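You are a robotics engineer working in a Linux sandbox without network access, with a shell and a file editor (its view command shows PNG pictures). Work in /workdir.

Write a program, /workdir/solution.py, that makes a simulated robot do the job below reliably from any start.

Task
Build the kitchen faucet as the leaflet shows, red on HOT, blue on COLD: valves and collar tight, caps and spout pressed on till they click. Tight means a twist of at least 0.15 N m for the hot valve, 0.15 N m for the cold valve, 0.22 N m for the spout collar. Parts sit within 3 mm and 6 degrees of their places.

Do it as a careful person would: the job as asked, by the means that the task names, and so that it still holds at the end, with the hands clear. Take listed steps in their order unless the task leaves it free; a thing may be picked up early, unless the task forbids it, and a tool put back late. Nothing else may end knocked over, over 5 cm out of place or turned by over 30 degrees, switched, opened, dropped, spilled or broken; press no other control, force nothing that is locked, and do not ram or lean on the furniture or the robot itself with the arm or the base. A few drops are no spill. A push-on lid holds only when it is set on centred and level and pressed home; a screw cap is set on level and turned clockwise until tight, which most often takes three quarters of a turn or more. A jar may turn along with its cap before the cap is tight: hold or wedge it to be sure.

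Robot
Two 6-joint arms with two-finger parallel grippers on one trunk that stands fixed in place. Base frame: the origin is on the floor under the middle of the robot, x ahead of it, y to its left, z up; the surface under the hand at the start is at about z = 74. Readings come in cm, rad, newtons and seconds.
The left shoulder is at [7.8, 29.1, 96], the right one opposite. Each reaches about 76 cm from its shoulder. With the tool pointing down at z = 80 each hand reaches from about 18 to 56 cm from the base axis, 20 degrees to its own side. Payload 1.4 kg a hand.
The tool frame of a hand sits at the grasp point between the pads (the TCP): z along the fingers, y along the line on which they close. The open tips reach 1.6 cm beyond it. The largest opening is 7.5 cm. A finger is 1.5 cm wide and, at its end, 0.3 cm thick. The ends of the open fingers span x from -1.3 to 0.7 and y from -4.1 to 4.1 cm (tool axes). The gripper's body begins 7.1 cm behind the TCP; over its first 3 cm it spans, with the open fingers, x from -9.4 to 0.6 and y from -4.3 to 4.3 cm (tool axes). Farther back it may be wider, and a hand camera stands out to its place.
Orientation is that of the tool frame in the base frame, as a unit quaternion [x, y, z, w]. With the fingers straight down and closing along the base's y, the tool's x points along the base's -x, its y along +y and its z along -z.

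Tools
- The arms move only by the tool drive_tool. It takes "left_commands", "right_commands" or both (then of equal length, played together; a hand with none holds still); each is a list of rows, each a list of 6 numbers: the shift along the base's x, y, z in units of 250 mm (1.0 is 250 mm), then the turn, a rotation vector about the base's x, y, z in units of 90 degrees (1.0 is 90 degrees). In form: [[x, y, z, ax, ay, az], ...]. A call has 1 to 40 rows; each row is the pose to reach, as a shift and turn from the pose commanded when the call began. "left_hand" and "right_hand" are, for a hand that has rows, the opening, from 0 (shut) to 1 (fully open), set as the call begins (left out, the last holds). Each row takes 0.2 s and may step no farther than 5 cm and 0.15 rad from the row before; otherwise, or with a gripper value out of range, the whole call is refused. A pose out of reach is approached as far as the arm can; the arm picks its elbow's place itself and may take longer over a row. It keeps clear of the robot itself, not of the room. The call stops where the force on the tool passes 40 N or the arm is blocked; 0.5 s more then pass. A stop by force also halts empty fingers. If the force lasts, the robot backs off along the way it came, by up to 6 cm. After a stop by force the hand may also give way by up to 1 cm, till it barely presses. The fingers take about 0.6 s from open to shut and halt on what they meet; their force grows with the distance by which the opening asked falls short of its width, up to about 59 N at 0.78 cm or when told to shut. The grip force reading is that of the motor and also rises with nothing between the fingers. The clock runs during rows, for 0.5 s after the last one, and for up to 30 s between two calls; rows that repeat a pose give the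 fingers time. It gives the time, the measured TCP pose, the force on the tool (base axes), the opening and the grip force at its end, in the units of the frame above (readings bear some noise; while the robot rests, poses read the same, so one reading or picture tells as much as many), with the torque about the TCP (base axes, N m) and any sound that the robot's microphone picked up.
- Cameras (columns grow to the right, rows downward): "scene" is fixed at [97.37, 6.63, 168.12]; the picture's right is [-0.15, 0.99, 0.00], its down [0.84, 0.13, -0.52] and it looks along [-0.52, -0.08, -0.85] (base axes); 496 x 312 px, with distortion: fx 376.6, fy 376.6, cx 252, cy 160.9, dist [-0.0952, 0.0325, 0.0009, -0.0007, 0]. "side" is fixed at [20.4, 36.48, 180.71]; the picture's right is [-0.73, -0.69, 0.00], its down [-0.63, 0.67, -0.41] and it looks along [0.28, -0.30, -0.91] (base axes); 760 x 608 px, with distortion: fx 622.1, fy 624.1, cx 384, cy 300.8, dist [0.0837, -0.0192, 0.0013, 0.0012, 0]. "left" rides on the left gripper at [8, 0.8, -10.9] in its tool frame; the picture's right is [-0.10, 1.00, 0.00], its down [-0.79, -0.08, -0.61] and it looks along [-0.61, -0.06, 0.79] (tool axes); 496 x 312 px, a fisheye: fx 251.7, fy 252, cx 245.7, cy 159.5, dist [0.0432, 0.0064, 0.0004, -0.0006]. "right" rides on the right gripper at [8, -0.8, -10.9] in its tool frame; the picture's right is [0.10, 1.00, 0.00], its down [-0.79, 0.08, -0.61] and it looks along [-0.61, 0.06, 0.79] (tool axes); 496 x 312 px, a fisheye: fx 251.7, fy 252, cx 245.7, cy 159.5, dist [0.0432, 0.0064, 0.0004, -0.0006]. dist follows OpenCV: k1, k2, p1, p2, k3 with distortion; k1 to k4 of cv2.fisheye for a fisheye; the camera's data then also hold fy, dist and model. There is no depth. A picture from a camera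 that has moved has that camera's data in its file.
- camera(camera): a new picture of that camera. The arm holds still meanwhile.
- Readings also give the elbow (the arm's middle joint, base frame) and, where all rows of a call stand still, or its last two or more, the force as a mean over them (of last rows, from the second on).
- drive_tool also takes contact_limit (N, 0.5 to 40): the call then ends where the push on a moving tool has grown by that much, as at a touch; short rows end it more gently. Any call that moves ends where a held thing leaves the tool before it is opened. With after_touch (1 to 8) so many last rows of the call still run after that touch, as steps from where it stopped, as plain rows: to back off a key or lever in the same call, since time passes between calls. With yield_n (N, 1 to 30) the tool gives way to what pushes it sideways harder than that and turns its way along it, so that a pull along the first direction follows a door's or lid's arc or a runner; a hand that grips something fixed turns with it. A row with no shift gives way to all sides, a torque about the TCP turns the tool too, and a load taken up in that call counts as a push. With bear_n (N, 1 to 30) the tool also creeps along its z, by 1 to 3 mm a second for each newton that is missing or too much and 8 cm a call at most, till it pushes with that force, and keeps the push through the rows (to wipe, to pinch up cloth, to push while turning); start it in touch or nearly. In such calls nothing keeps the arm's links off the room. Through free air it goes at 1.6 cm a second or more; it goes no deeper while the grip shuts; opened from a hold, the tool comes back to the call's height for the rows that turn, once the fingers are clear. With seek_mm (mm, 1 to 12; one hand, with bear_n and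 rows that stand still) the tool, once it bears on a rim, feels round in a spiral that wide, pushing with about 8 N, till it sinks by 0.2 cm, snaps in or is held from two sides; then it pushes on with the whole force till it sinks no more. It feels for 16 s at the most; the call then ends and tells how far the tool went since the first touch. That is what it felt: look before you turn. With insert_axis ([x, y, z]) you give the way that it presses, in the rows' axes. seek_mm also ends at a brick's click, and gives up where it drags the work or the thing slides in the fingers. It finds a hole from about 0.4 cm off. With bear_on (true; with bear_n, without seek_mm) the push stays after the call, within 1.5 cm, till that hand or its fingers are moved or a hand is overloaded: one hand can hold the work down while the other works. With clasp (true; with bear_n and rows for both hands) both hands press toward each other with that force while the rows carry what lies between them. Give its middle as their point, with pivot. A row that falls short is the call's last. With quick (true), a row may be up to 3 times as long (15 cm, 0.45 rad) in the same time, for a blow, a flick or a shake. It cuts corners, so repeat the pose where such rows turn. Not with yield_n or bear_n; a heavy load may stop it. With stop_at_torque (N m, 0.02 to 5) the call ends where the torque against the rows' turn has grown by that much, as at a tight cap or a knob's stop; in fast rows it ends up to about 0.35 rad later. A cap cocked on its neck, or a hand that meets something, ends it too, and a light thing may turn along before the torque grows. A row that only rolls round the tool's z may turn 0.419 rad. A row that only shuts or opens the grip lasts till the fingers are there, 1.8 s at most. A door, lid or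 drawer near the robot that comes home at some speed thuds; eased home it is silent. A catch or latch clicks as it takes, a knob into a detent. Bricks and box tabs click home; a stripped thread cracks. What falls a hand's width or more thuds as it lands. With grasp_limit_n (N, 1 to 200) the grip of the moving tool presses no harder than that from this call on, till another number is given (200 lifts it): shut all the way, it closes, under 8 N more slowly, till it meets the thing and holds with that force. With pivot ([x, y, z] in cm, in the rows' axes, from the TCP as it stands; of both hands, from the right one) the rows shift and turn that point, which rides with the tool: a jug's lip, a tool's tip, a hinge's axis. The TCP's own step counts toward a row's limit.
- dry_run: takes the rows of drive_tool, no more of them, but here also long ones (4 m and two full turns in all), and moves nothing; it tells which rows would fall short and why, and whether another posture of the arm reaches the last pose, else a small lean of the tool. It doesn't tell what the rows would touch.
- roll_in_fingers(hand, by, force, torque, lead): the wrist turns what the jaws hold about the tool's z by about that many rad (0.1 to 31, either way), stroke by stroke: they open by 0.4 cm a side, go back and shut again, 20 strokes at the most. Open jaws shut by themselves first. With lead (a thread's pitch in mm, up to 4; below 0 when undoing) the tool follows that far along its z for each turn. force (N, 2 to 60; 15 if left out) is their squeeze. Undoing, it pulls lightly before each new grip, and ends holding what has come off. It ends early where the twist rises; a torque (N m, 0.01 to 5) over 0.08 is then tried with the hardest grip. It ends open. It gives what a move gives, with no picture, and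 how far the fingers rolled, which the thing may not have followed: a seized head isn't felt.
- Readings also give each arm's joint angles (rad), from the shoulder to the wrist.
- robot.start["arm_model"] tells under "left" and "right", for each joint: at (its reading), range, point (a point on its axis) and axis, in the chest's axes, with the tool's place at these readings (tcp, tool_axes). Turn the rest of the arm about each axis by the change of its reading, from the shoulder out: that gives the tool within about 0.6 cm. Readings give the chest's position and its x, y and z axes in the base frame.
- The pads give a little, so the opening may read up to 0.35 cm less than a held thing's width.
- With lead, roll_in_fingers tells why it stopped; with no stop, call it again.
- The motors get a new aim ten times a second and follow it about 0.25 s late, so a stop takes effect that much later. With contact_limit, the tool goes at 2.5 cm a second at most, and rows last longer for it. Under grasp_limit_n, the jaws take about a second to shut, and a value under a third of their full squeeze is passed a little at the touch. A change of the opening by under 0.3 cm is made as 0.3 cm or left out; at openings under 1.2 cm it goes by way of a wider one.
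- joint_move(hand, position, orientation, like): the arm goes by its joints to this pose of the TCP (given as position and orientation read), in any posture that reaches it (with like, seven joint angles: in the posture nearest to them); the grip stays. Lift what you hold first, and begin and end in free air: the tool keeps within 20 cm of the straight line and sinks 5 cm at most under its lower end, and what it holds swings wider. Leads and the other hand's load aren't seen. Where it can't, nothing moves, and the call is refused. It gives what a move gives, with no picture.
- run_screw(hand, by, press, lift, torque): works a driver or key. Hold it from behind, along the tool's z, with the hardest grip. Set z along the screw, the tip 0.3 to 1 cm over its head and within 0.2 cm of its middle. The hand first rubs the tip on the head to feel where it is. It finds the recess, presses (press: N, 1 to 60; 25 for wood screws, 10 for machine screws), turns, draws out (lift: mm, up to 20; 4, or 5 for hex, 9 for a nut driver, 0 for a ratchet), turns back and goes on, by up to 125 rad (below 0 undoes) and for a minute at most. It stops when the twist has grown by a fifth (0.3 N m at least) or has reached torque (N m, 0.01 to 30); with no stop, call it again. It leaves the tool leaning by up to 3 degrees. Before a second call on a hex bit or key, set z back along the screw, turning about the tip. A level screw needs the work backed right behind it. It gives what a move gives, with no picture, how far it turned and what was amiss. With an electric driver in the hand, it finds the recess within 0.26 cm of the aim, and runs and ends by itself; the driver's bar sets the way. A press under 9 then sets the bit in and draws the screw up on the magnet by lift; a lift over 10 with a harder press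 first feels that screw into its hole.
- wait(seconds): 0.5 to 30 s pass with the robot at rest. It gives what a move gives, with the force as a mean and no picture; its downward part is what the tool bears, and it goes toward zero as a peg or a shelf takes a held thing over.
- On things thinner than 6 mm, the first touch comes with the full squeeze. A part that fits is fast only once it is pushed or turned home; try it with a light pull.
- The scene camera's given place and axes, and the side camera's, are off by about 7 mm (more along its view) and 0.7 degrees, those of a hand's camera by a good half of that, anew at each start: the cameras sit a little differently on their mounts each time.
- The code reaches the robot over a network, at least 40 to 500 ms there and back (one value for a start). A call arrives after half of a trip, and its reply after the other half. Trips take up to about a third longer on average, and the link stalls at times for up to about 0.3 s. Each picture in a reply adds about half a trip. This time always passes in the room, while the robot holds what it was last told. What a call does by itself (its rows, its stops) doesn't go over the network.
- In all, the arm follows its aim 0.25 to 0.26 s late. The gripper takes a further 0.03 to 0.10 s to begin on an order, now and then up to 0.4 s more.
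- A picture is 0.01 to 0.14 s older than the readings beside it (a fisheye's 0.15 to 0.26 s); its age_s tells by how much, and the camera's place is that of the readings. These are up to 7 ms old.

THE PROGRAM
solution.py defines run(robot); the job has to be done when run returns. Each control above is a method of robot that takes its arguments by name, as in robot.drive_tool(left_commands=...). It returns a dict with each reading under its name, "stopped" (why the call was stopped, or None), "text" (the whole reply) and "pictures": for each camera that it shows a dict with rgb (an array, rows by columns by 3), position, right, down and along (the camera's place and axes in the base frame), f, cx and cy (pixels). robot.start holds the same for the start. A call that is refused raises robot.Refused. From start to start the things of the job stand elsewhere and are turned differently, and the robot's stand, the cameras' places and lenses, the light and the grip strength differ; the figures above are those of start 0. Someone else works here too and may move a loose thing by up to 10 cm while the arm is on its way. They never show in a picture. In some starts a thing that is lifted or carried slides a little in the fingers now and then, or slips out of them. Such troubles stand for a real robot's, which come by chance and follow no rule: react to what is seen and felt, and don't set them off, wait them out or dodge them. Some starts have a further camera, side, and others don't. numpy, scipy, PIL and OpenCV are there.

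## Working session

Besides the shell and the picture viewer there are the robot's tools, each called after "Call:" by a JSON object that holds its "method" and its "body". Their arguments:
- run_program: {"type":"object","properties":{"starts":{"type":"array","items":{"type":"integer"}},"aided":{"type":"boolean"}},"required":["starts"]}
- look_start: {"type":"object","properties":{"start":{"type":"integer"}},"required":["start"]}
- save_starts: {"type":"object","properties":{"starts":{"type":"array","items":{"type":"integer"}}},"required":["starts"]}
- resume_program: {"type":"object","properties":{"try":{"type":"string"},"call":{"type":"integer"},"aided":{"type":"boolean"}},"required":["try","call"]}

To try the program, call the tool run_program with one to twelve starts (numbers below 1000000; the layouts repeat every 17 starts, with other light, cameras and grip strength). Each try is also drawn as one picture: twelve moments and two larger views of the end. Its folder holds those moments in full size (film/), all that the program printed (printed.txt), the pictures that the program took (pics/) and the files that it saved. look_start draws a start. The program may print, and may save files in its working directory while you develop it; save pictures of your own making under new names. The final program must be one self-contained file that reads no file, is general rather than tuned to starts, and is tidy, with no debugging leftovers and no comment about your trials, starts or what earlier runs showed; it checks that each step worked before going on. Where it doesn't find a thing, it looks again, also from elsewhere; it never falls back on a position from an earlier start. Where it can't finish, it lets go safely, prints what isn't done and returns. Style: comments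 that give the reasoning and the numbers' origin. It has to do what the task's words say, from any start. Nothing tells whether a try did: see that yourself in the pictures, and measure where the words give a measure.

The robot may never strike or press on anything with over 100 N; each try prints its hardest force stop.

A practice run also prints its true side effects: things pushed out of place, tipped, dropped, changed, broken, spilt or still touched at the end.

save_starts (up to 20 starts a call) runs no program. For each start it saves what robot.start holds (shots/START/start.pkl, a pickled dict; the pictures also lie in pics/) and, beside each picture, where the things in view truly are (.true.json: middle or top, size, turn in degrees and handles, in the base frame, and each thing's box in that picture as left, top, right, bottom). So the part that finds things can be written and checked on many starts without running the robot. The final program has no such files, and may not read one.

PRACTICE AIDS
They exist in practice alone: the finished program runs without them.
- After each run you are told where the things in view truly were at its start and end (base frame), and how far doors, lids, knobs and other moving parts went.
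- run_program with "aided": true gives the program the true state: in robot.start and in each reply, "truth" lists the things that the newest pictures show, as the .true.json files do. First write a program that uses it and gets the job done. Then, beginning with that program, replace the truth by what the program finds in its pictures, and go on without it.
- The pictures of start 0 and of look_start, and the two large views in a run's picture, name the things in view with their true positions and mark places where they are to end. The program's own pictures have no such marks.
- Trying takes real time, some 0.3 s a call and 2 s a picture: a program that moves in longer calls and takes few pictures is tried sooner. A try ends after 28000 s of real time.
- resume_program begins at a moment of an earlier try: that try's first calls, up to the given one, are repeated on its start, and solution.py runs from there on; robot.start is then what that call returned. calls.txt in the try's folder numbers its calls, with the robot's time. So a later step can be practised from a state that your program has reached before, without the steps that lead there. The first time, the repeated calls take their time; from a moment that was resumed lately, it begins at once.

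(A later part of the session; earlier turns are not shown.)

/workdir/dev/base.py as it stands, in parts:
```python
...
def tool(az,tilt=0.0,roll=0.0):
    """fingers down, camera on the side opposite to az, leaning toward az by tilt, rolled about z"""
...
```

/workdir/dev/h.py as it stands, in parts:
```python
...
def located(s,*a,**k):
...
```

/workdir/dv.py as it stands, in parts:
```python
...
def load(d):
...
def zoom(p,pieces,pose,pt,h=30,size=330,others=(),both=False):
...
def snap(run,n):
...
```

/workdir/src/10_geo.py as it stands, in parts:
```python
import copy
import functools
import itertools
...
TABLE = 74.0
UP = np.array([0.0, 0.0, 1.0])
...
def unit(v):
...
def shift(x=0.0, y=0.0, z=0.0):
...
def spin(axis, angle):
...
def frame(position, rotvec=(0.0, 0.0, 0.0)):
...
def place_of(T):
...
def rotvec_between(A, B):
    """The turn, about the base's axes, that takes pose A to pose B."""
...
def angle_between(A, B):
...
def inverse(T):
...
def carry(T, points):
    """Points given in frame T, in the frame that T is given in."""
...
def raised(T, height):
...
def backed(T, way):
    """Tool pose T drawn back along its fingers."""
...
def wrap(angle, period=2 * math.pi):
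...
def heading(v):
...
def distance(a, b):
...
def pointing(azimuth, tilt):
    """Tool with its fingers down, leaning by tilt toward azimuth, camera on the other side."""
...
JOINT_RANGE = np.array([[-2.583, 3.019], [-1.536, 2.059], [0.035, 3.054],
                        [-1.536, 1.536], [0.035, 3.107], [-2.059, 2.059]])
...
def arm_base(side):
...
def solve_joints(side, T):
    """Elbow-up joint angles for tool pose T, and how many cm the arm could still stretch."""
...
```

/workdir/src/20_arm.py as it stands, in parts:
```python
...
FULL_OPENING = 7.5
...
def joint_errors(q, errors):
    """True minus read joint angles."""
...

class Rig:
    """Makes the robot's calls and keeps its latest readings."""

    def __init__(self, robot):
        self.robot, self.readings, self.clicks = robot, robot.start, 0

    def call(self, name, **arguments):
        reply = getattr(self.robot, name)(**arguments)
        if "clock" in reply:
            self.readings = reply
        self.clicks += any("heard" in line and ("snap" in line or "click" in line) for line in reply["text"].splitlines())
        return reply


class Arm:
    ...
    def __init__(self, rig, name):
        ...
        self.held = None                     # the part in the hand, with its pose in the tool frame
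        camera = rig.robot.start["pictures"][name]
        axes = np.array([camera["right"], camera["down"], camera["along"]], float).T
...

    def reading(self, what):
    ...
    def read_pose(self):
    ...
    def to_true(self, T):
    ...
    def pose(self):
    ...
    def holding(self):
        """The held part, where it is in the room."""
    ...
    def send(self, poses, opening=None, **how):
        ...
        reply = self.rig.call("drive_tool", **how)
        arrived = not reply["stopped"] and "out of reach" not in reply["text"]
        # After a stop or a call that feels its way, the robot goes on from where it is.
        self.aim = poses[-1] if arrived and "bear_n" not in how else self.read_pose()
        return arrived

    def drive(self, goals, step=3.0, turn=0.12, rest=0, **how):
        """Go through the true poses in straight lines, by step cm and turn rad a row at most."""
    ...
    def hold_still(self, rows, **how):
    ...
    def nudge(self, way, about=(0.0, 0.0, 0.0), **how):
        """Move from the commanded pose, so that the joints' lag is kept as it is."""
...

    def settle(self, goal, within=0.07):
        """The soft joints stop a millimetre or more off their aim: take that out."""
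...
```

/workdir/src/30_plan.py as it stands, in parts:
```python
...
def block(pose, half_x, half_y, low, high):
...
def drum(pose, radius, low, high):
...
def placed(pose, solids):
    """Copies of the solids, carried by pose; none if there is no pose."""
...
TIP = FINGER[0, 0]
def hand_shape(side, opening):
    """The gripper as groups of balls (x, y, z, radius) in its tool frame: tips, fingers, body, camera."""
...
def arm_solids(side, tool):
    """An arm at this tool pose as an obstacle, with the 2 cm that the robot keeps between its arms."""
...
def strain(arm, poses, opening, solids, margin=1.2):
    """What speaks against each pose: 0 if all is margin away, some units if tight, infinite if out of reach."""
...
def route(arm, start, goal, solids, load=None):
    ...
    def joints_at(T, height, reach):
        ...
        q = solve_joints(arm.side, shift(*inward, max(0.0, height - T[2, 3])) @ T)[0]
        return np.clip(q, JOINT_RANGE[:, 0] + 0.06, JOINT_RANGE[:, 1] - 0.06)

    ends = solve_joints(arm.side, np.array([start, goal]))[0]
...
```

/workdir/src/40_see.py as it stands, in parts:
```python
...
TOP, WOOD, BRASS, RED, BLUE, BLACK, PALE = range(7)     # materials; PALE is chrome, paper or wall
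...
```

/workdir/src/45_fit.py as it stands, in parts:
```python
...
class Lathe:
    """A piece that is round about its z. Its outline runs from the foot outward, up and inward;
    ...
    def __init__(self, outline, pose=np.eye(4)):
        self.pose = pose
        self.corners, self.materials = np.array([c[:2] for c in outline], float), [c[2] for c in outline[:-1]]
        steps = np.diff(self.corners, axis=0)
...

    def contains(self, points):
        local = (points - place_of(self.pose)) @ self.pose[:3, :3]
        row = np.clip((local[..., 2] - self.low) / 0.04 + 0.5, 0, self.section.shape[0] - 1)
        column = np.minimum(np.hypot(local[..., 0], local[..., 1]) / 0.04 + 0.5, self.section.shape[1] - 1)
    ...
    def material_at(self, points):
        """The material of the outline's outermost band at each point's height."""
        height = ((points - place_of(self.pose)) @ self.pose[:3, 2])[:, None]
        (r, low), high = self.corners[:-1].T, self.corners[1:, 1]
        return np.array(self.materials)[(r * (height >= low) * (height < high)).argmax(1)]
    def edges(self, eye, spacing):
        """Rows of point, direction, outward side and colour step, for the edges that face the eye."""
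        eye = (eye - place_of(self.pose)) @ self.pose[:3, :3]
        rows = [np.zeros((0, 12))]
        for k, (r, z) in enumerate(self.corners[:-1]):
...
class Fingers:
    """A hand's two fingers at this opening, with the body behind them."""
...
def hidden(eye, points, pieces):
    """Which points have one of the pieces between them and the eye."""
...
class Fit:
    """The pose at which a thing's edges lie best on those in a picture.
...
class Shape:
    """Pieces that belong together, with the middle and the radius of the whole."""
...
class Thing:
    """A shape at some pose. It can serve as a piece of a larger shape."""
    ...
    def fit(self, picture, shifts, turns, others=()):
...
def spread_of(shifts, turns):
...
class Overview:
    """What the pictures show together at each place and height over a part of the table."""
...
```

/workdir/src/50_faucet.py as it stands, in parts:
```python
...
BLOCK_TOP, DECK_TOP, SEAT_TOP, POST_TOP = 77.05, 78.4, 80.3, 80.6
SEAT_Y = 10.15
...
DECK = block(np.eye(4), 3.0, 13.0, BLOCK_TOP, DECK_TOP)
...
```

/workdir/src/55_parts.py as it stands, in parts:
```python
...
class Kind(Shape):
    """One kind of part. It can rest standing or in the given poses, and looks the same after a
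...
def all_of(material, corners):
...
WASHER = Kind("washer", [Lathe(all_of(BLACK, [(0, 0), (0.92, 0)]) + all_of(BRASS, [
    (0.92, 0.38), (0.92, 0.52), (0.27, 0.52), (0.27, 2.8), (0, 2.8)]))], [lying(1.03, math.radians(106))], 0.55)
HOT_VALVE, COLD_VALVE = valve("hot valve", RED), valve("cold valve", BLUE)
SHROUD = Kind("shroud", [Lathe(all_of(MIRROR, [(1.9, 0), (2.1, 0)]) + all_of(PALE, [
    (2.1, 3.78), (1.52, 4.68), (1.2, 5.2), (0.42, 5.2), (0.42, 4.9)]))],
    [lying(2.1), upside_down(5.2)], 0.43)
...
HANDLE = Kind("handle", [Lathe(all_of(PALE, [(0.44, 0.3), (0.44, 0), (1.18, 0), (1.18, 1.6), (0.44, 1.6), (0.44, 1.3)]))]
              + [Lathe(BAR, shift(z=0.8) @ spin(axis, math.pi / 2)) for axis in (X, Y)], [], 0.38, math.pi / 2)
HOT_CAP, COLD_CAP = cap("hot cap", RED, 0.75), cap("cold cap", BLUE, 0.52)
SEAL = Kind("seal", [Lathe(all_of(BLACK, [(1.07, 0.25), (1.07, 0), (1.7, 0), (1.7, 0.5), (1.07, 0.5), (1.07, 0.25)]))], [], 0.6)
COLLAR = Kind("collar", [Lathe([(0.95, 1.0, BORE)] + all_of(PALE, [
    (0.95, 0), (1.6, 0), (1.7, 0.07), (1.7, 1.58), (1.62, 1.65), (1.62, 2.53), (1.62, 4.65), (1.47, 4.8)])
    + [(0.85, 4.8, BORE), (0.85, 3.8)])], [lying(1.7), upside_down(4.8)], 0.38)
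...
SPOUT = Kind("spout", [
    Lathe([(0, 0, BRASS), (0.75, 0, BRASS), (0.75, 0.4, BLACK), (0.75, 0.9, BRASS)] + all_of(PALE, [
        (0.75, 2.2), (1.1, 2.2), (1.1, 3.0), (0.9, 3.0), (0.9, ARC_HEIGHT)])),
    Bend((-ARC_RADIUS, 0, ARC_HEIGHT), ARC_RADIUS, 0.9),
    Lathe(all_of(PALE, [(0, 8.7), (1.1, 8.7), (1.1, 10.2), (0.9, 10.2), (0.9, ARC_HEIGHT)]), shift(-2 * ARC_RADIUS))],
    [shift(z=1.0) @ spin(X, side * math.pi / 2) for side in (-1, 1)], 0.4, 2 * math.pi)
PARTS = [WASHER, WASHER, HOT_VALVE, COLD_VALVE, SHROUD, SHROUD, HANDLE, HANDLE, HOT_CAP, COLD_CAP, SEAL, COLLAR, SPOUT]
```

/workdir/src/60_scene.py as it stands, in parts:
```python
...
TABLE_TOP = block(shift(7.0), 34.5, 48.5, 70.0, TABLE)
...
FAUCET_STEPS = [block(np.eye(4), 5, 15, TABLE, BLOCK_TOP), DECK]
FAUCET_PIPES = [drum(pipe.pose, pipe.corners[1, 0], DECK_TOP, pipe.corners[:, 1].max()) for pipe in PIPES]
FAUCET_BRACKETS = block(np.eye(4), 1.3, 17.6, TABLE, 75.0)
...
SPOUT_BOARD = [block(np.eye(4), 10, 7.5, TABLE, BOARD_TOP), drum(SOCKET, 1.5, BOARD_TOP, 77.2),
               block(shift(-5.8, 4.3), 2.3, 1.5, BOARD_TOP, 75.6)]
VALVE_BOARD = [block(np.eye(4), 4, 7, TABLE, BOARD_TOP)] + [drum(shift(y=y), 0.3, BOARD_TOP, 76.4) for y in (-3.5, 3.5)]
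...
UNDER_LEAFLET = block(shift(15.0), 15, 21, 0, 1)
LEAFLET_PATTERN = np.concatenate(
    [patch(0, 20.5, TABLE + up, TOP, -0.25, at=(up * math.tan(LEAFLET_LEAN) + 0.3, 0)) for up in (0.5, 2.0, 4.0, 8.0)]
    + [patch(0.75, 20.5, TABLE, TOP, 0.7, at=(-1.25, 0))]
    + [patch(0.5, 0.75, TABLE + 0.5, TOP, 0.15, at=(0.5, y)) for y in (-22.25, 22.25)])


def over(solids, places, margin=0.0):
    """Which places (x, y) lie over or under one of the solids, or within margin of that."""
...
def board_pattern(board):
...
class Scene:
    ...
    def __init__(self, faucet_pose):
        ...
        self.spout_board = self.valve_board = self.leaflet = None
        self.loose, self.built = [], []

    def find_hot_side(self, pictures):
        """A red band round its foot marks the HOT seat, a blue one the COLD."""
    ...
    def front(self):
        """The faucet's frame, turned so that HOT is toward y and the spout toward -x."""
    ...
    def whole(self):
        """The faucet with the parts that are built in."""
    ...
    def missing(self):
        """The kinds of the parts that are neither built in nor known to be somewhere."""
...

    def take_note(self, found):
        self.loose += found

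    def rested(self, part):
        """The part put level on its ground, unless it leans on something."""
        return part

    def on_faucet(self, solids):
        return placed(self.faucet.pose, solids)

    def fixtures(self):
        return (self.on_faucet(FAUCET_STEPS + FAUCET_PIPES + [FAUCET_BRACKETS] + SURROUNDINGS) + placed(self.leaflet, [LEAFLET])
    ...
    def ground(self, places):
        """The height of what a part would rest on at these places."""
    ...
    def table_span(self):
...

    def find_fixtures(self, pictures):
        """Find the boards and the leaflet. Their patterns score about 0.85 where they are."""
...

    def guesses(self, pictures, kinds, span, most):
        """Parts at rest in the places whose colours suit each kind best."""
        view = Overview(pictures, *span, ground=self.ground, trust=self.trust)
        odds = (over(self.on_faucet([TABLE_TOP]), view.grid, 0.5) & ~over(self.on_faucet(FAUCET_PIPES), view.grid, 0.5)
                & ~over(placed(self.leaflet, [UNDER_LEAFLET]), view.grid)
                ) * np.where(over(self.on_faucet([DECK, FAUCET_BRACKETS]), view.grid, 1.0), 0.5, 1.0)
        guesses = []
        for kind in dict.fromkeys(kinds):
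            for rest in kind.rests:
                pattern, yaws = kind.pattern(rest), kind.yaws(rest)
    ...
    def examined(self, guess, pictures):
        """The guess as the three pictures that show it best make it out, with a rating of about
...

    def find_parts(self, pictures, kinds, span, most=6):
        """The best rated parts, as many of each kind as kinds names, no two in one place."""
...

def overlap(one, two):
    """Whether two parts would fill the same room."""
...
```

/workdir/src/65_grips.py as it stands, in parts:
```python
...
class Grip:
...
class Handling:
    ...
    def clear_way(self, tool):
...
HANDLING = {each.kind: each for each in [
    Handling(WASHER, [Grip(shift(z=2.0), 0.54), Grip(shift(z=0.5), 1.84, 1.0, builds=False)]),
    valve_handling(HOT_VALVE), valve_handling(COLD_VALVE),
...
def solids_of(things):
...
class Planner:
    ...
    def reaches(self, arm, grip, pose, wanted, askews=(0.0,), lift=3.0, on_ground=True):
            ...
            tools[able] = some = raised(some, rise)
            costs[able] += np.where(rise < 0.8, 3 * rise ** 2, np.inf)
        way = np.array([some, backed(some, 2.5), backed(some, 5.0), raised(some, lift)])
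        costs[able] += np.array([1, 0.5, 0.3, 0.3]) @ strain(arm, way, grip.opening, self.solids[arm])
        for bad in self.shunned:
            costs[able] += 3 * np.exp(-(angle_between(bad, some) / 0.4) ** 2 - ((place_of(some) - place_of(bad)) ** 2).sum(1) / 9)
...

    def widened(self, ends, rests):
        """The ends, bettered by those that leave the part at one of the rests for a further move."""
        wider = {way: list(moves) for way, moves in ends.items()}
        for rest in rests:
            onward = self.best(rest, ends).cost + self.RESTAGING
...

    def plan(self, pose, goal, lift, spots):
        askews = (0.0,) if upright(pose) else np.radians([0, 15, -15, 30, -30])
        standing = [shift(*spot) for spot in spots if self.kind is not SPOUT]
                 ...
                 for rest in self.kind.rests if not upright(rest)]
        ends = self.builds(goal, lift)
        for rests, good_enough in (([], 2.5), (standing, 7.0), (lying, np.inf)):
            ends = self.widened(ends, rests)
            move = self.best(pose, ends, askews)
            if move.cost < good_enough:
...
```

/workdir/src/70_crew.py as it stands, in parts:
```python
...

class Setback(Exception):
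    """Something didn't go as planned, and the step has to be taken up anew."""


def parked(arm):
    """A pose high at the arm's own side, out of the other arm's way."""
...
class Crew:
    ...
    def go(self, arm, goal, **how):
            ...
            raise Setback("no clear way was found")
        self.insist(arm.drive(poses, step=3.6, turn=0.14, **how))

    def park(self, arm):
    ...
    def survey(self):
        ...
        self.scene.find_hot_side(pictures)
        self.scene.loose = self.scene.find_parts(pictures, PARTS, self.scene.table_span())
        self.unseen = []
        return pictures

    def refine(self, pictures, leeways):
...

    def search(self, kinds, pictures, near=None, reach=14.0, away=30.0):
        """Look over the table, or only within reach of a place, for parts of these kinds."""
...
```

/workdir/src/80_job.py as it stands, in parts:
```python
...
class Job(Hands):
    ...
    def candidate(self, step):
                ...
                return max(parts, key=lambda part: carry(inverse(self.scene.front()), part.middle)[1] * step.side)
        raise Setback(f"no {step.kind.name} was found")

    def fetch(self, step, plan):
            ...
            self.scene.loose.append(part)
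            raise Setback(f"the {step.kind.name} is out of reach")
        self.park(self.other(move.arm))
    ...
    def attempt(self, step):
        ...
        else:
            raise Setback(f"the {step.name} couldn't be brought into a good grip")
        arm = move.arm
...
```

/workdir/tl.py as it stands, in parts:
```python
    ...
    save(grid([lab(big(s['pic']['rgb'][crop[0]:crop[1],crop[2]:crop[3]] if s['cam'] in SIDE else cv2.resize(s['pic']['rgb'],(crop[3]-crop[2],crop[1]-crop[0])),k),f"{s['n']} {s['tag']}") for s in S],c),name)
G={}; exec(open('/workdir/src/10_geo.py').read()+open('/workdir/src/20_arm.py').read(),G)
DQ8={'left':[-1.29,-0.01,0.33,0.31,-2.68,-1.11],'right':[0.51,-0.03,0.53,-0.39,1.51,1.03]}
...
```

View /workdir/v/s.png

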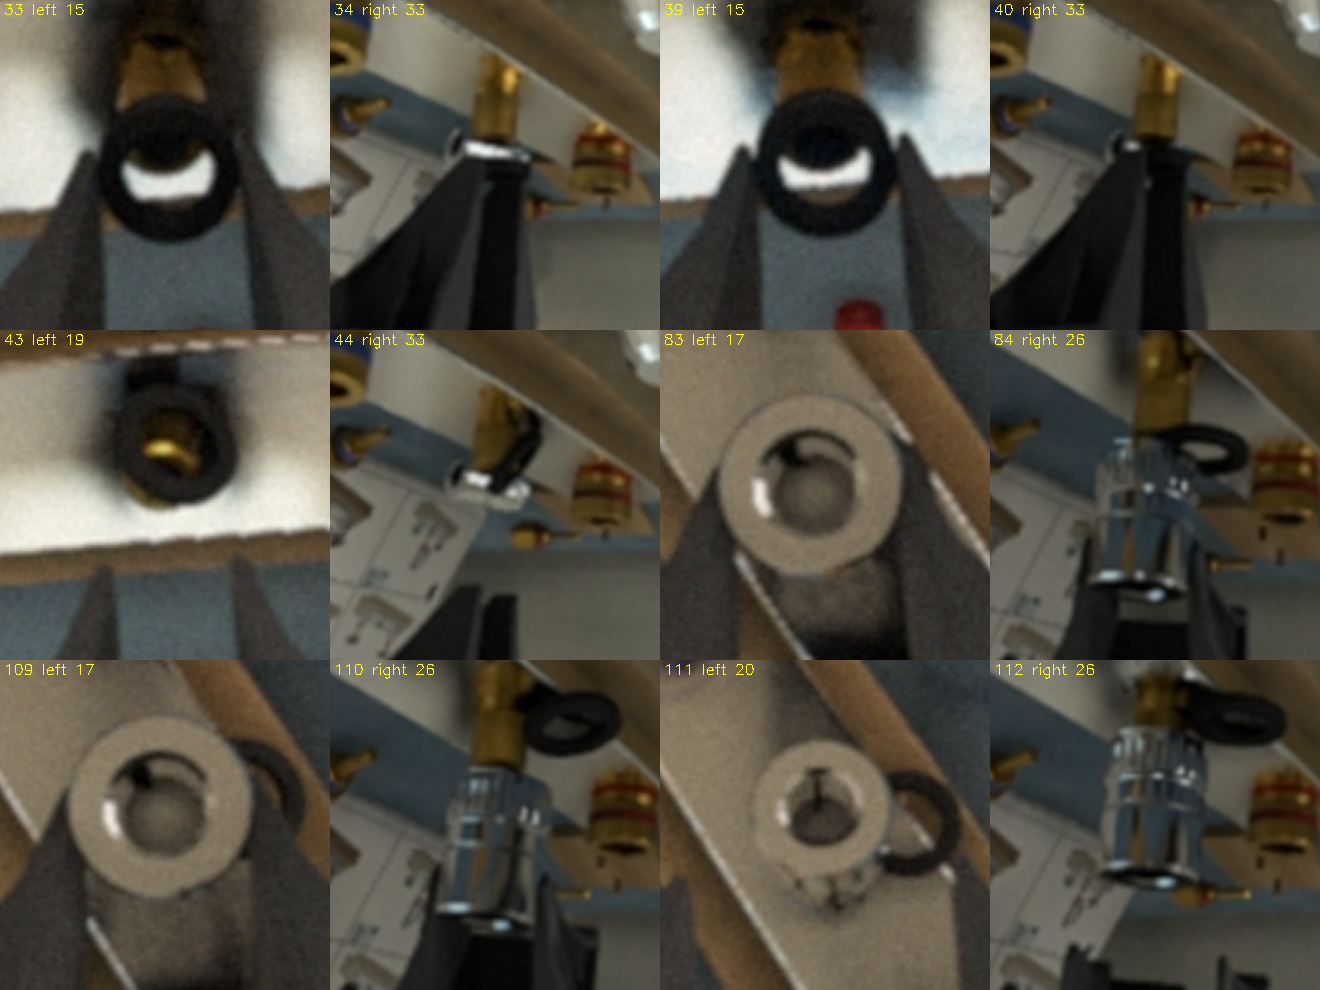

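```bash
cd /workdir && python3 - <<E
from dv import *
last=None
for n in range(85,243):
    r=pickle.load(open(f'runs/019_start3/snap{n:04d}.pkl','rb'))
    t=[(t['name'],t['centre'],t['tilt']) for t in r['truth'] or [] if 'hot valve' in t['name']]
    if t and t!=last: print(n,r['call'],r['r']['clock'],r['cam'],t); last=t
P=[snap('019_start4',n) for n in range(45,52)]
S=P[-1].S
print([t for p in P[:2] for t in p.truth if 'collar' in t['name']][:2])
near=np.array([53.63,21.91,75.69]); span=near[:2]-18,near[:2]+18
G=S.guesses(P,[COLLAR],span,6)
for g in G:
    e=S.examined(g,P); print(g.middle,upright(g.pose),round(e.rating,2),e.middle)
save(grid([lab(p.rgb,p.n) for p in P],3),'s')
E
```

```text
85 248 385.8 left [('hot valve', [43.5, 5.2, 83.3], 0)]
132 349 576.5 left [('hot valve', [43.5, 5.1, 83.3], 0)]
134 353 583.8 left [('hot valve', [46.1, 6.1, 83.0], 48)]
239 567 1045.1 left [('hot valve', [46.1, 6.2, 83.0], 48)]
240 569 1049.5 left [('hot valve', [45.8, 5.9, 82.9], 44)]
[{'name': 'spout collar', 'centre': [55.1, 20.5, 75.7], 'size': [3.4, 3.4, 4.8], 'yaw': -83.0, 'tilt': 90, 'foot_top_z': [74.0, 77.4]}, {'name': 'spout collar', 'centre': [59.1, 25.5, 75.7], 'size': [3.4, 3.4, 4.8], 'yaw': 177.0, 'tilt': 90, 'foot_top_z': [73.7, 77.7]}]
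[69.88 36.66 76.4 ] True 0.0 [69.88 36.66 76.4 ]
[60.38  5.41 76.4 ] True 0.0 [60.38  5.41 76.4 ]
[60.88 10.41 76.4 ] True 0.0 [60.88 10.41 76.4 ]
[65.63 35.66 76.4 ] True 0.0 [65.63 35.66 76.4 ]
[60.63 16.41 76.4 ] True 0.0 [60.63 16.41 76.4 ]
[61.38 32.91 76.4 ] True 0.0 [61.38 32.91 76.4 ]
[69.13 36.16 75.7 ] False 0.0 [69.13 36.16 75.7 ]
[69.13 36.16 75.7 ] False 0.0 [69.13 36.16 75.7 ]
[60.88  9.66 75.7 ] False 0.0 [60.88  9.66 75.7 ]
[60.88  9.66 75.7 ] False 0.0 [60.88  9.66 75.7 ]
[60.63  6.41 75.7 ] False 0.42 [61.92  5.85 75.77]
[60.63  6.41 75.7 ] False 0.44 [61.92  5.77 75.79]
[65.38 35.41 75.7 ] False 0.0 [65.38 35.41 75.7 ]
[65.38 35.41 75.7 ] False 0.0 [65.38 35.41 75.7 ]
[61.13 17.41 75.7 ] False 0.0 [61.13 17.41 75.7 ]
[61.13 17.41 75.7 ] False 0.0 [61.13 17.41 75.7 ]
[61.13 30.16 75.7 ] False 0.0 [61.13 30.16 75.7 ]
[61.13 30.16 75.7 ] False 0.0 [61.13 30.16 75.7 ]
[69.88 36.66 76.4 ] True 0.0 [69.88 36.66 76.4 ]
[60.38  5.41 76.4 ] True 0.0 [60.38  5.41 76.4 ]
[60.88 10.41 76.4 ] True 0.0 [60.88 10.41 76.4 ]
[60.63 16.41 76.4 ] True 0.0 [60.63 16.41 76.4 ]
[66.13 35.66 76.4 ] True 0.0 [66.13 35.66 76.4 ]
[61.13 21.91 76.4 ] True 0.0 [61.13 21.91 76.4 ]
```

View /workdir/v/s.png

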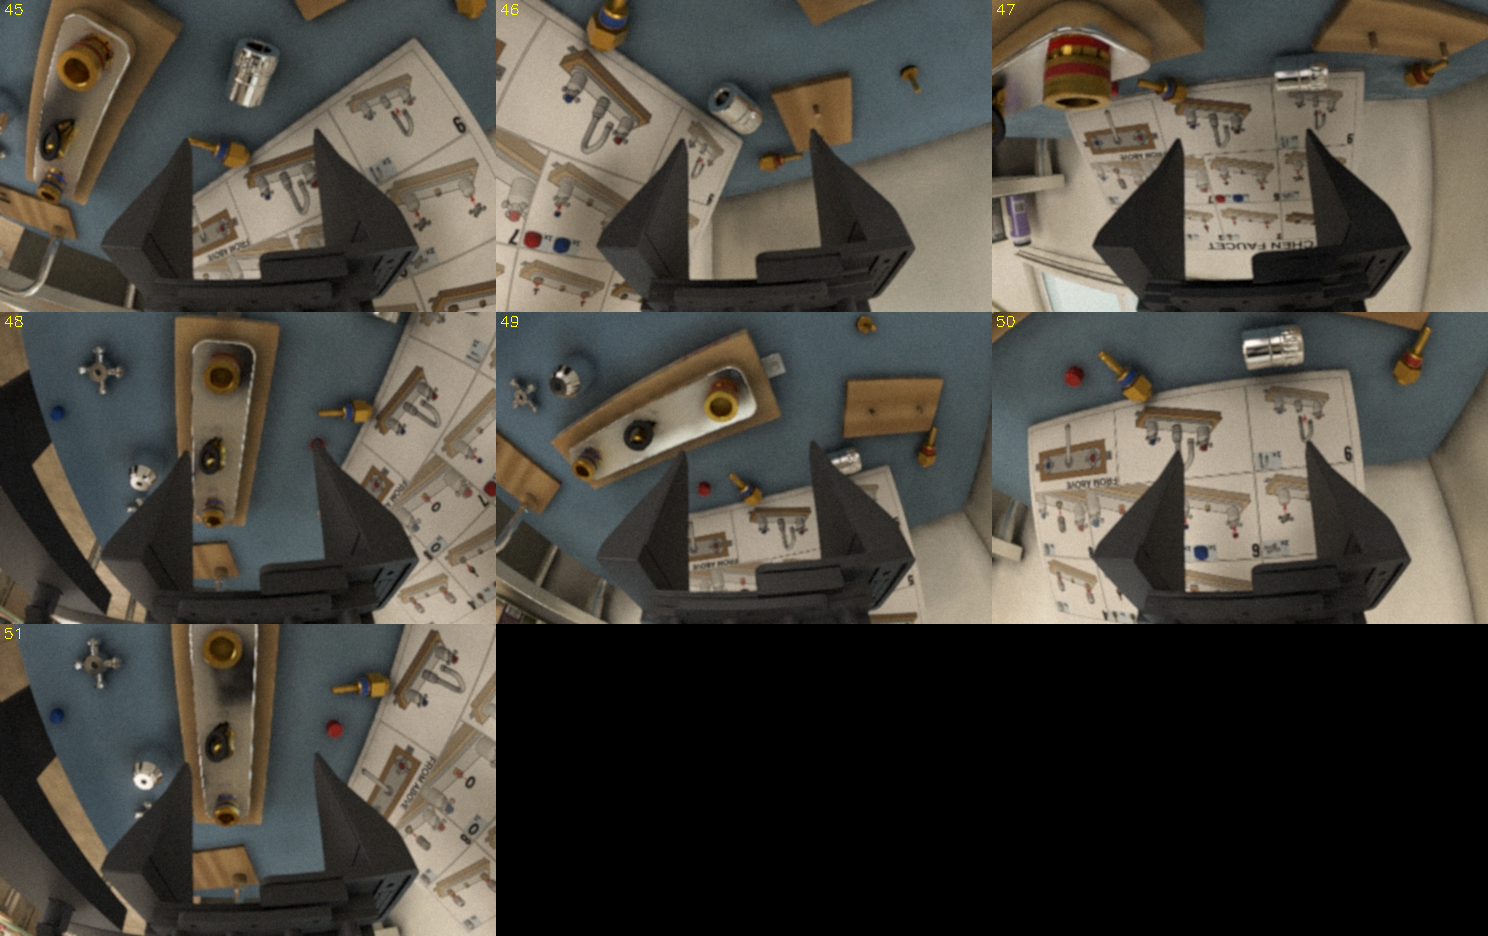

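```bash
cd /workdir
python3 - <<E
s=open('src/45_fit.py').read()
s=s.replace("""        self.pose = pose
        self.corners, self.materials""","""        self.pose, self.back = pose, inverse(pose)
        self.corners, self.materials""")
s=s.replace("""        local = (points - place_of(self.pose)) @ self.pose[:3, :3]
        row = np.clip""","""        local = carry(self.back, points)
        row = np.clip""")
s=s.replace("""        height = ((points - place_of(self.pose)) @ self.pose[:3, 2])[:, None]
""","""        height = carry(self.back, points)[:, 2:]
""")
s=s.replace("""        eye = (eye - place_of(self.pose)) @ self.pose[:3, :3]
        rows = [np.zeros((0, 12))]""","""        eye = carry(self.back, eye)
        rows = [np.zeros((0, 12))]""")
open('src/45_fit.py','w').write(s)
E
python3 - <<E
from dv import *
O=all_of(BLACK, [(1.07, 0.25), (1.07, 0), (1.7, 0), (1.7, 0.5), (1.07, 0.5), (1.07, 0.25)])
P=[snap('019_start4',n) for n in (32,33,35,37,39)]
def held(p):
    t=[t for t in p.truth if 'seal' in t['name']][0]; c=carry(p.G,t['centre'])
    return shift(c[0],c[1],c[2]-.25)@spin(Z,heading(p.tool[:,1])-math.pi/2)
for sy in (.8,.83,.86,.9):
    print(sy,[ round(np.mean([Thing(Shape([Lathe(O,np.diag([sx,sy,1,1.]))],(0,0,.25),1.7),held(p)).fit(p,(.15,.15,.08),.03,[Fingers(2.8,p.tool)]).support for p in P]),2) for sx in (1,1.05,1.1,1.15,1.2)])
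ims=[]
for p in P[:3]:
    q=Thing(Shape([Lathe(O,np.diag([1.1,.84,1,1.]))],(0,0,.25),1.7),held(p)); f=q.fit(p,(.15,.15,.08),.03); print(f.support,f.count,place_of(inverse(p.tool)@f.pose),place_of(f.pose)-place_of(q.pose))
    ims.append(zoom(p,q.shape.pieces,f.pose,q.middle,h=40,size=400))
save(grid(ims,3),'s')
E
```

```text
0.8 [np.float64(0.49), np.float64(0.48), np.float64(0.46), np.float64(0.41), np.float64(0.38)]
0.83 [np.float64(0.53), np.float64(0.48), np.float64(0.44), np.float64(0.39), np.float64(0.36)]
0.86 [np.float64(0.49), np.float64(0.42), np.float64(0.38), np.float64(0.34), np.float64(0.33)]
0.9 [np.float64(0.43), np.float64(0.36), np.float64(0.32), np.float64(0.3), np.float64(0.28)]
0.43387174448229515 136 [0.01 0.   2.03] [ 0.16 -0.06 -0.1 ]
0.4252749041302873 136 [0.03 0.   2.01] [ 0.13 -0.04 -0.11]
0.435691150571155 136 [ 0.06 -0.01  1.97] [ 0.05 -0.06 -0.08]
```

View /workdir/v/s.png

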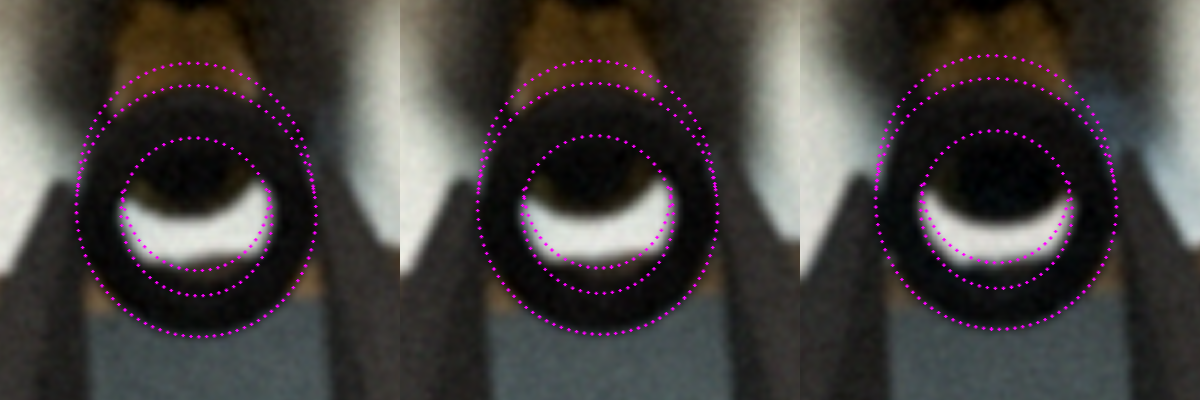

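```bash
cd /workdir && python3 - <<E
from dv import *
P=[snap('019_start4',n) for n in (32,33,35,37,39)]
def held(p):
    t=[t for t in p.truth if 'seal' in t['name']][0]; c=carry(p.G,t['centre'])
    return shift(c[0],c[1],c[2]-.25)@spin(Z,heading(p.tool[:,1])-math.pi/2)
def sh(sx,sy,h=.5,ri=1.07): return Shape([Lathe(all_of(BLACK, [(ri, h/2), (ri, 0), (1.7, 0), (1.7, h), (ri, h), (ri, h/2)]),np.diag([sx,sy,1,1.]))],(0,0,.25),1.7)
for h in (.3,.5):
  for sy in (.8,.825,.85):
    print(h,sy,np.array([ np.mean([Thing(sh(sx,sy,h),held(p)).fit(p,(.15,.15,.08),.03,[Fingers(2.8,p.tool)]).support for p in P]) for sx in (.9,.95,1,1.05)]))
ims=[]
for p in P[:3]:
    q=Thing(sh(1,.825),held(p)); f=q.fit(p,(.15,.15,.08),.03); print(f.support,f.count,place_of(inverse(p.tool)@f.pose),place_of(f.pose)-place_of(q.pose))
    ims.append(zoom(p,q.shape.pieces,f.pose,q.middle,h=40,size=400))
save(grid(ims,3),'s')
E
```

```text
0.3 0.8 [0.35 0.41 0.47 0.49]
0.3 0.825 [0.38 0.45 0.53 0.52]
0.3 0.85 [0.37 0.44 0.52 0.51]
0.5 0.8 [0.46 0.5  0.49 0.48]
0.5 0.825 [0.47 0.53 0.53 0.49]
0.5 0.85 [0.44 0.51 0.51 0.44]
0.5131635585952705 135 [-0.05 -0.01  1.93] [ 0.23 -0.07 -0.01]
0.5270343770518054 135 [-0.04 -0.01  1.91] [ 0.2  -0.05 -0.01]
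0.5266232482997575 135 [-0.03 -0.01  1.9 ] [ 0.14 -0.06 -0.02]
```

View /workdir/v/s.png

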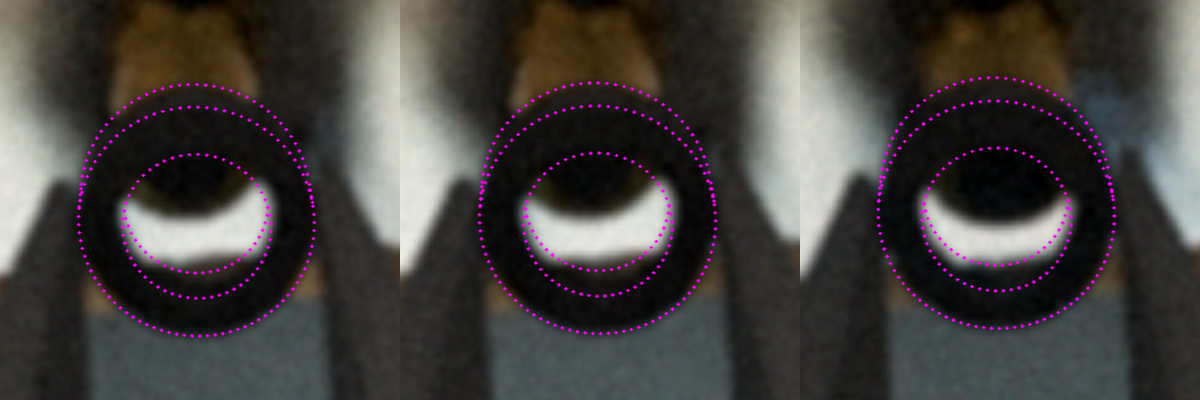

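```bash
cd /workdir && cp -r src src_old3 && python3 - <<'E'
import re
def sub(f,a,b):
    s=open(f).read(); assert a in s,(f,a); open(f,'w').write(s.replace(a,b,1))
# ---- arm
f='src/20_arm.py'
sub(f,'''class Rig:''','''class Setback(Exception):
    """Something didn't go as planned, and the step has to be taken up anew."""


class Rig:''')
sub(f,'''        reply = getattr(self.robot, name)(**arguments)
''','''        try:
            reply = getattr(self.robot, name)(**arguments)
        except self.robot.Refused as refusal:
            raise Setback(f"a call was refused: {refusal}") from refusal
''')
sub(f,'''        arrived = not reply["stopped"] and "out of reach" not in reply["text"]
        # After a stop or a call that feels its way, the robot goes on from where it is.
        self.aim = poses[-1] if arrived and "bear_n" not in how else self.read_pose()
        return arrived
''','''        # After a stop or a pose out of reach, the robot goes on from where it is.
        self.aim = self.read_pose() if reply["stopped"] or "out of reach" in reply["text"] else poses[-1]
        return not reply["stopped"] and distance(place_of(self.aim), place_of(poses[-1])) < 1.0
''')
s=open(f).read(); s=s[:s.index('    def settle(')]+'''    def settle(self, goal, within=0.06):
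        """Take out the millimetres by which the sticking joints rest off their aim, sideways
        above all. Tells whether the hand is then at the goal, or something holds it off."""
        for _ in range(6):
            way, about = place_of(goal) - place_of(self.pose), rotvec_between(self.pose, goal)
            if np.linalg.norm(way * [1, 1, 0.4]) < within or distance(place_of(self.aim), place_of(self.read_pose())) > 0.9:
                break
            self.nudge(0.6 * way, 0.6 * about * (np.linalg.norm(about) > 0.015))
        return distance(place_of(self.pose), place_of(goal)) < 0.3
'''
open(f,'w').write(s)
# ---- route
sub('src/30_plan.py','''        return np.clip(q, JOINT_RANGE[:, 0] + 0.06, JOINT_RANGE[:, 1] - 0.06)
''','''        return np.clip(q, *(JOINT_RANGE + [0.06, -0.06]).T + joint_errors(q, arm.errors))
''')
# ---- parts
sub('src/55_parts.py','''SEAL = Kind("seal", [Lathe(all_of(BLACK, [(1.07, 0.25), (1.07, 0), (1.7, 0), (1.7, 0.5), (1.07, 0.5), (1.07, 0.25)]))], [], 0.6)
''','''RING = all_of(BLACK, [(1.07, 0.25), (1.07, 0), (1.7, 0), (1.7, 0.5), (1.07, 0.5), (1.07, 0.25)])
SEAL = Kind("seal", [Lathe(RING)], [], 0.6)
SEAL_HOLD = 2.8      # the opening at which the soft seal is held, and which squeezes it along its y
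SQUEEZED_SEAL = Shape([Lathe(RING, np.diag([0.98, SEAL_HOLD / 3.4, 1, 1]))], SEAL.middle, SEAL.size)
''')
# ---- scene
f='src/60_scene.py'
sub(f,'''        self.loose, self.built = [], []
''','''        self.loose, self.built = [], []
        self.lost = []       # parts that have gone from where they were last known to be
''')
sub(f,'''    def take_note(self, found):
        self.loose += found

    def rested(self, part):
        """The part put level on its ground, unless it leans on something."""
        return part
''','''    def rested(self, part):
        """The part tilted into its nearest rest, unless it leans on something."""
        axis = part.pose[:3, 2]
        lean = min((math.acos(rest[2, 2]) - math.acos(np.clip(axis[2], -1, 1)) for rest in part.shape.rests), key=abs)
        if abs(lean) < 0.15 and part.shape is not SPOUT and np.ptp(self.ground(carry(part.pose, part.shape.body))) == 0:
            part.pose = frame(part.middle, lean * unit(np.cross(UP, axis))) @ shift(*-part.middle) @ part.pose
        return part
''')
s=open(f).read(); a=s.index('    def find_fixtures'); b=s.index('    def guesses')
s=s[:a]+'''    def free_table(self, pictures):
        """An overview of the table, and which of its places a board or the leaflet may be at."""
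        steps = self.on_faucet(FAUCET_STEPS)
        view = Overview(pictures, *self.table_span(), trust=lambda eye, points: ~hidden(eye, points, steps))
        return view, over(self.on_faucet([TABLE_TOP]), view.grid, -3) & ~over(steps, view.grid, 3)

    def find_spout_board(self, view, free):
        board = view.best(board_pattern(SPOUT_BOARD), HALF_TURN, free, 0.55)
        self.spout_board = self.spout_board if board is None else board

    def find_fixtures(self, pictures):
        """Find the boards and the leaflet. Their patterns score about 0.85 where they are."""
        view, free = self.free_table(pictures)
        self.find_spout_board(view, free)
        free &= ~over(placed(self.spout_board, SPOUT_BOARD), view.grid, 3)
        self.valve_board = view.best(board_pattern(VALVE_BOARD), HALF_TURN, free, 0.5)
        free &= over(self.on_faucet([block(shift(26.0), 20, 50, 0, 1)]), view.grid)
        self.leaflet = view.best(LEAFLET_PATTERN, HALF_TURN / 2, free, 0.6)

'''+s[b:]
s=s.replace('''def over(solids''','''HALF_TURN = np.radians(np.arange(-90, 90, 3))


def over(solids''').replace(''' for y in (-22.25, 22.25)])


HALF''',''' for y in (-22.25, 22.25)])
HALF''')
open(f,'w').write(s)
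sub(f,'''        odds = (over(self.on_faucet([TABLE_TOP]), view.grid, 0.5) & ~over(self.on_faucet(FAUCET_PIPES), view.grid, 0.5)
                & ~over(placed(self.leaflet, [UNDER_LEAFLET]), view.grid)
                ) * np.where(over(self.on_faucet([DECK, FAUCET_BRACKETS]), view.grid, 1.0), 0.5, 1.0)
        guesses = []
        for kind in dict.fromkeys(kinds):
''','''        anywhere = (over(self.on_faucet([TABLE_TOP]), view.grid, 0.5) & ~over(self.on_faucet(FAUCET_PIPES), view.grid, 0.5)
                    ) * np.where(over(self.on_faucet([DECK, FAUCET_BRACKETS]), view.grid, 1.0), 0.5, 1.0)
        guesses = []
        for kind in dict.fromkeys(kinds):
            # The leaflet's edge looks like chrome, but no part's middle comes that close to it.
            odds = anywhere * ~over(placed(self.leaflet, [UNDER_LEAFLET]), view.grid, 0.4 * np.ptp(kind.body[:, 1]))
''')
sub(f,'''        return part

    def find_parts''','''        return self.rested(part)

    def find_parts''')
s=open(f).read(); a=s.index('    def find_parts'); b=s.index('def overlap')
s=s[:a]+'''    def find_parts(self, pictures, span):
        """Add the best rated parts of the missing kinds to the loose ones, no two in one place."""
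        parts = [self.examined(guess, pictures) for guess in self.guesses(pictures, self.missing(), span, 6)]
        for part in sorted(parts, key=lambda part: -part.rating):
            if part.rating > 0.55 and part.shape in self.missing() and not any(overlap(part, other) for other in self.built):
                rivals = [other for other in self.loose if overlap(part, other)]
                if all(other.shape is not part.shape and other.rating < part.rating for other in rivals):
                    self.loose = [other for other in self.loose if other not in rivals] + [part]
        self.lost = [part for part in self.lost if part.shape in self.missing()]


'''+s[b:]
open(f,'w').write(s)
# ---- grips
f='src/65_grips.py'
sub(f,'Grip(shift(z=2.0), 0.54)','Grip(shift(z=2.25), 0.54)')
sub(f,'''        for bad in self.shunned:''','''        costs[able] += 0.15 * solve_joints(arm.side, some)[0][:, 5] ** 2      # other things alike, the wrist stays straight
        for bad in self.shunned:''')
sub(f,'''np.where(rise < 0.8, 3 * rise ** 2, np.inf)''','''np.where(rise < 1.0, 3 * rise ** 2, np.inf)''')
sub(f,'''    def widened(self, ends, rests):
        """The ends, bettered by those that leave the part at one of the rests for a further move."""
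        wider = {way: list(moves) for way, moves in ends.items()}
''','''    def widened(self, ends, rests, keep=True):
        """The ends that leave the part at one of the rests for a further move, and the given ones if kept."""
        wider = {way: [move if keep else Move() for move in moves] for way, moves in ends.items()}
''')
sub(f,'''    def plan(self, pose, goal, lift, spots):
        askews''','''    def plan(self, pose, goal, lift, spots, for_later=False):
        """The first move of the best way to the goal; for later, that one has to end on the table."""
        askews''')
sub(f,'''        ends = self.builds(goal, lift)
        for rests''','''        ends = self.builds(goal, lift)
        if for_later:
            return self.best(pose, self.widened(ends, standing, keep=False), askews)
        for rests''')
# ---- crew
f='src/70_crew.py'
sub(f,'''class Setback(Exception):
    """Something didn't go as planned, and the step has to be taken up anew."""


''','')
sub(f,'''        self.insist(arm.drive(poses, step=3.6, turn=0.14, **how))
''','''        if not arm.drive(poses, step=3.6, turn=0.14, **how):
            reason = self.rig.readings["stopped"]
            arm.nudge(2.0 * UP, step=1.0)      # off whatever it has met
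            raise Setback(reason or "a pose was out of reach")
''')
sub(f,'''        self.scene.loose = self.scene.find_parts(pictures, PARTS, self.scene.table_span())
        self.unseen = []
        return pictures
''','''        self.scene.find_parts(pictures, self.scene.table_span())
        self.unseen = []
        if self.scene.missing():
            self.search(pictures)
''')
s=open(f).read(); a=s.index('    def search(')
s=s[:a]+'''    def search(self, pictures, near=None, reach=14.0, away=30.0):
        """Look over the table, or only within reach of a place, for the parts that are missing."""
        scene = self.scene
        places = carry(scene.faucet.pose, [(x, y, TABLE) for x in np.arange(-25, 24, 4.0) for y in np.arange(-46, 47, 4.0)])
        places[:, 2] = scene.ground(places) + 0.8
        wanted = ~over(placed(scene.leaflet, [UNDER_LEAFLET]), places)
        span = scene.table_span()
        if near is not None:
            wanted &= np.linalg.norm(places[:, :2] - near[:2], axis=1) < reach
            span = near[:2] - reach - 4, near[:2] + reach + 4
        # A missing part may stand anywhere on the table, a lost one also where it was or 10 cm from there.
        self.unseen = [block(scene.faucet.pose, 40, 50, 0, 81)] + [
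            drum(shift(*part.middle[:2]), part.shape.size + 10, 0, carry(part.pose, part.shape.body)[:, 2].max())
            for part in scene.lost]
        if SPOUT in scene.missing() and scene.spout_board is not None:
            self.unseen.append(block(scene.spout_board, 11, 9, 0, 93))
        try:
            self.scan(places[wanted], pictures, away)
        finally:
            self.unseen = []
        if SPOUT in scene.missing():
            scene.find_spout_board(*scene.free_table(pictures))
        scene.find_parts(pictures, span)

    def inspect(self, part, arm):
        """The loose part as close pictures of this arm show it, and those pictures."""
        kind, pictures, scene = part.shape, [], self.scene
        points = carry(part.pose, HANDLING[kind].points[::len(HANDLING[kind].points) // 8])
        scene.loose.remove(part)
        others = list(scene.loose)
        scene.loose.append(part)
        for azimuth in (-0.5, 0.5, 0.0):
            wishes = {"azimuth": azimuth * arm.side, "unlike": pictures}
            pictures += self.try_looks(arm, [(points, 1.0 if kind is SPOUT else 0.45, 17 + 1.3 * kind.size, wishes)])
            if len(pictures) > 1:
                span = part.middle[:2] - kind.size - 4, part.middle[:2] + kind.size + 4
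                found = [scene.examined(guess, pictures) for guess in [Thing(kind, part.pose)] + scene.guesses(pictures, [kind], span, 2)]
                seen = max(found, key=lambda seen: seen.rating * (not any(overlap(seen, other) for other in others + scene.built)))
                if seen.rating > 0.65:
                    scene.loose[-1] = seen
                    return seen, pictures
        scene.lost.append(scene.loose.pop())
        raise Setback(f"the {kind.name} isn't where it was")
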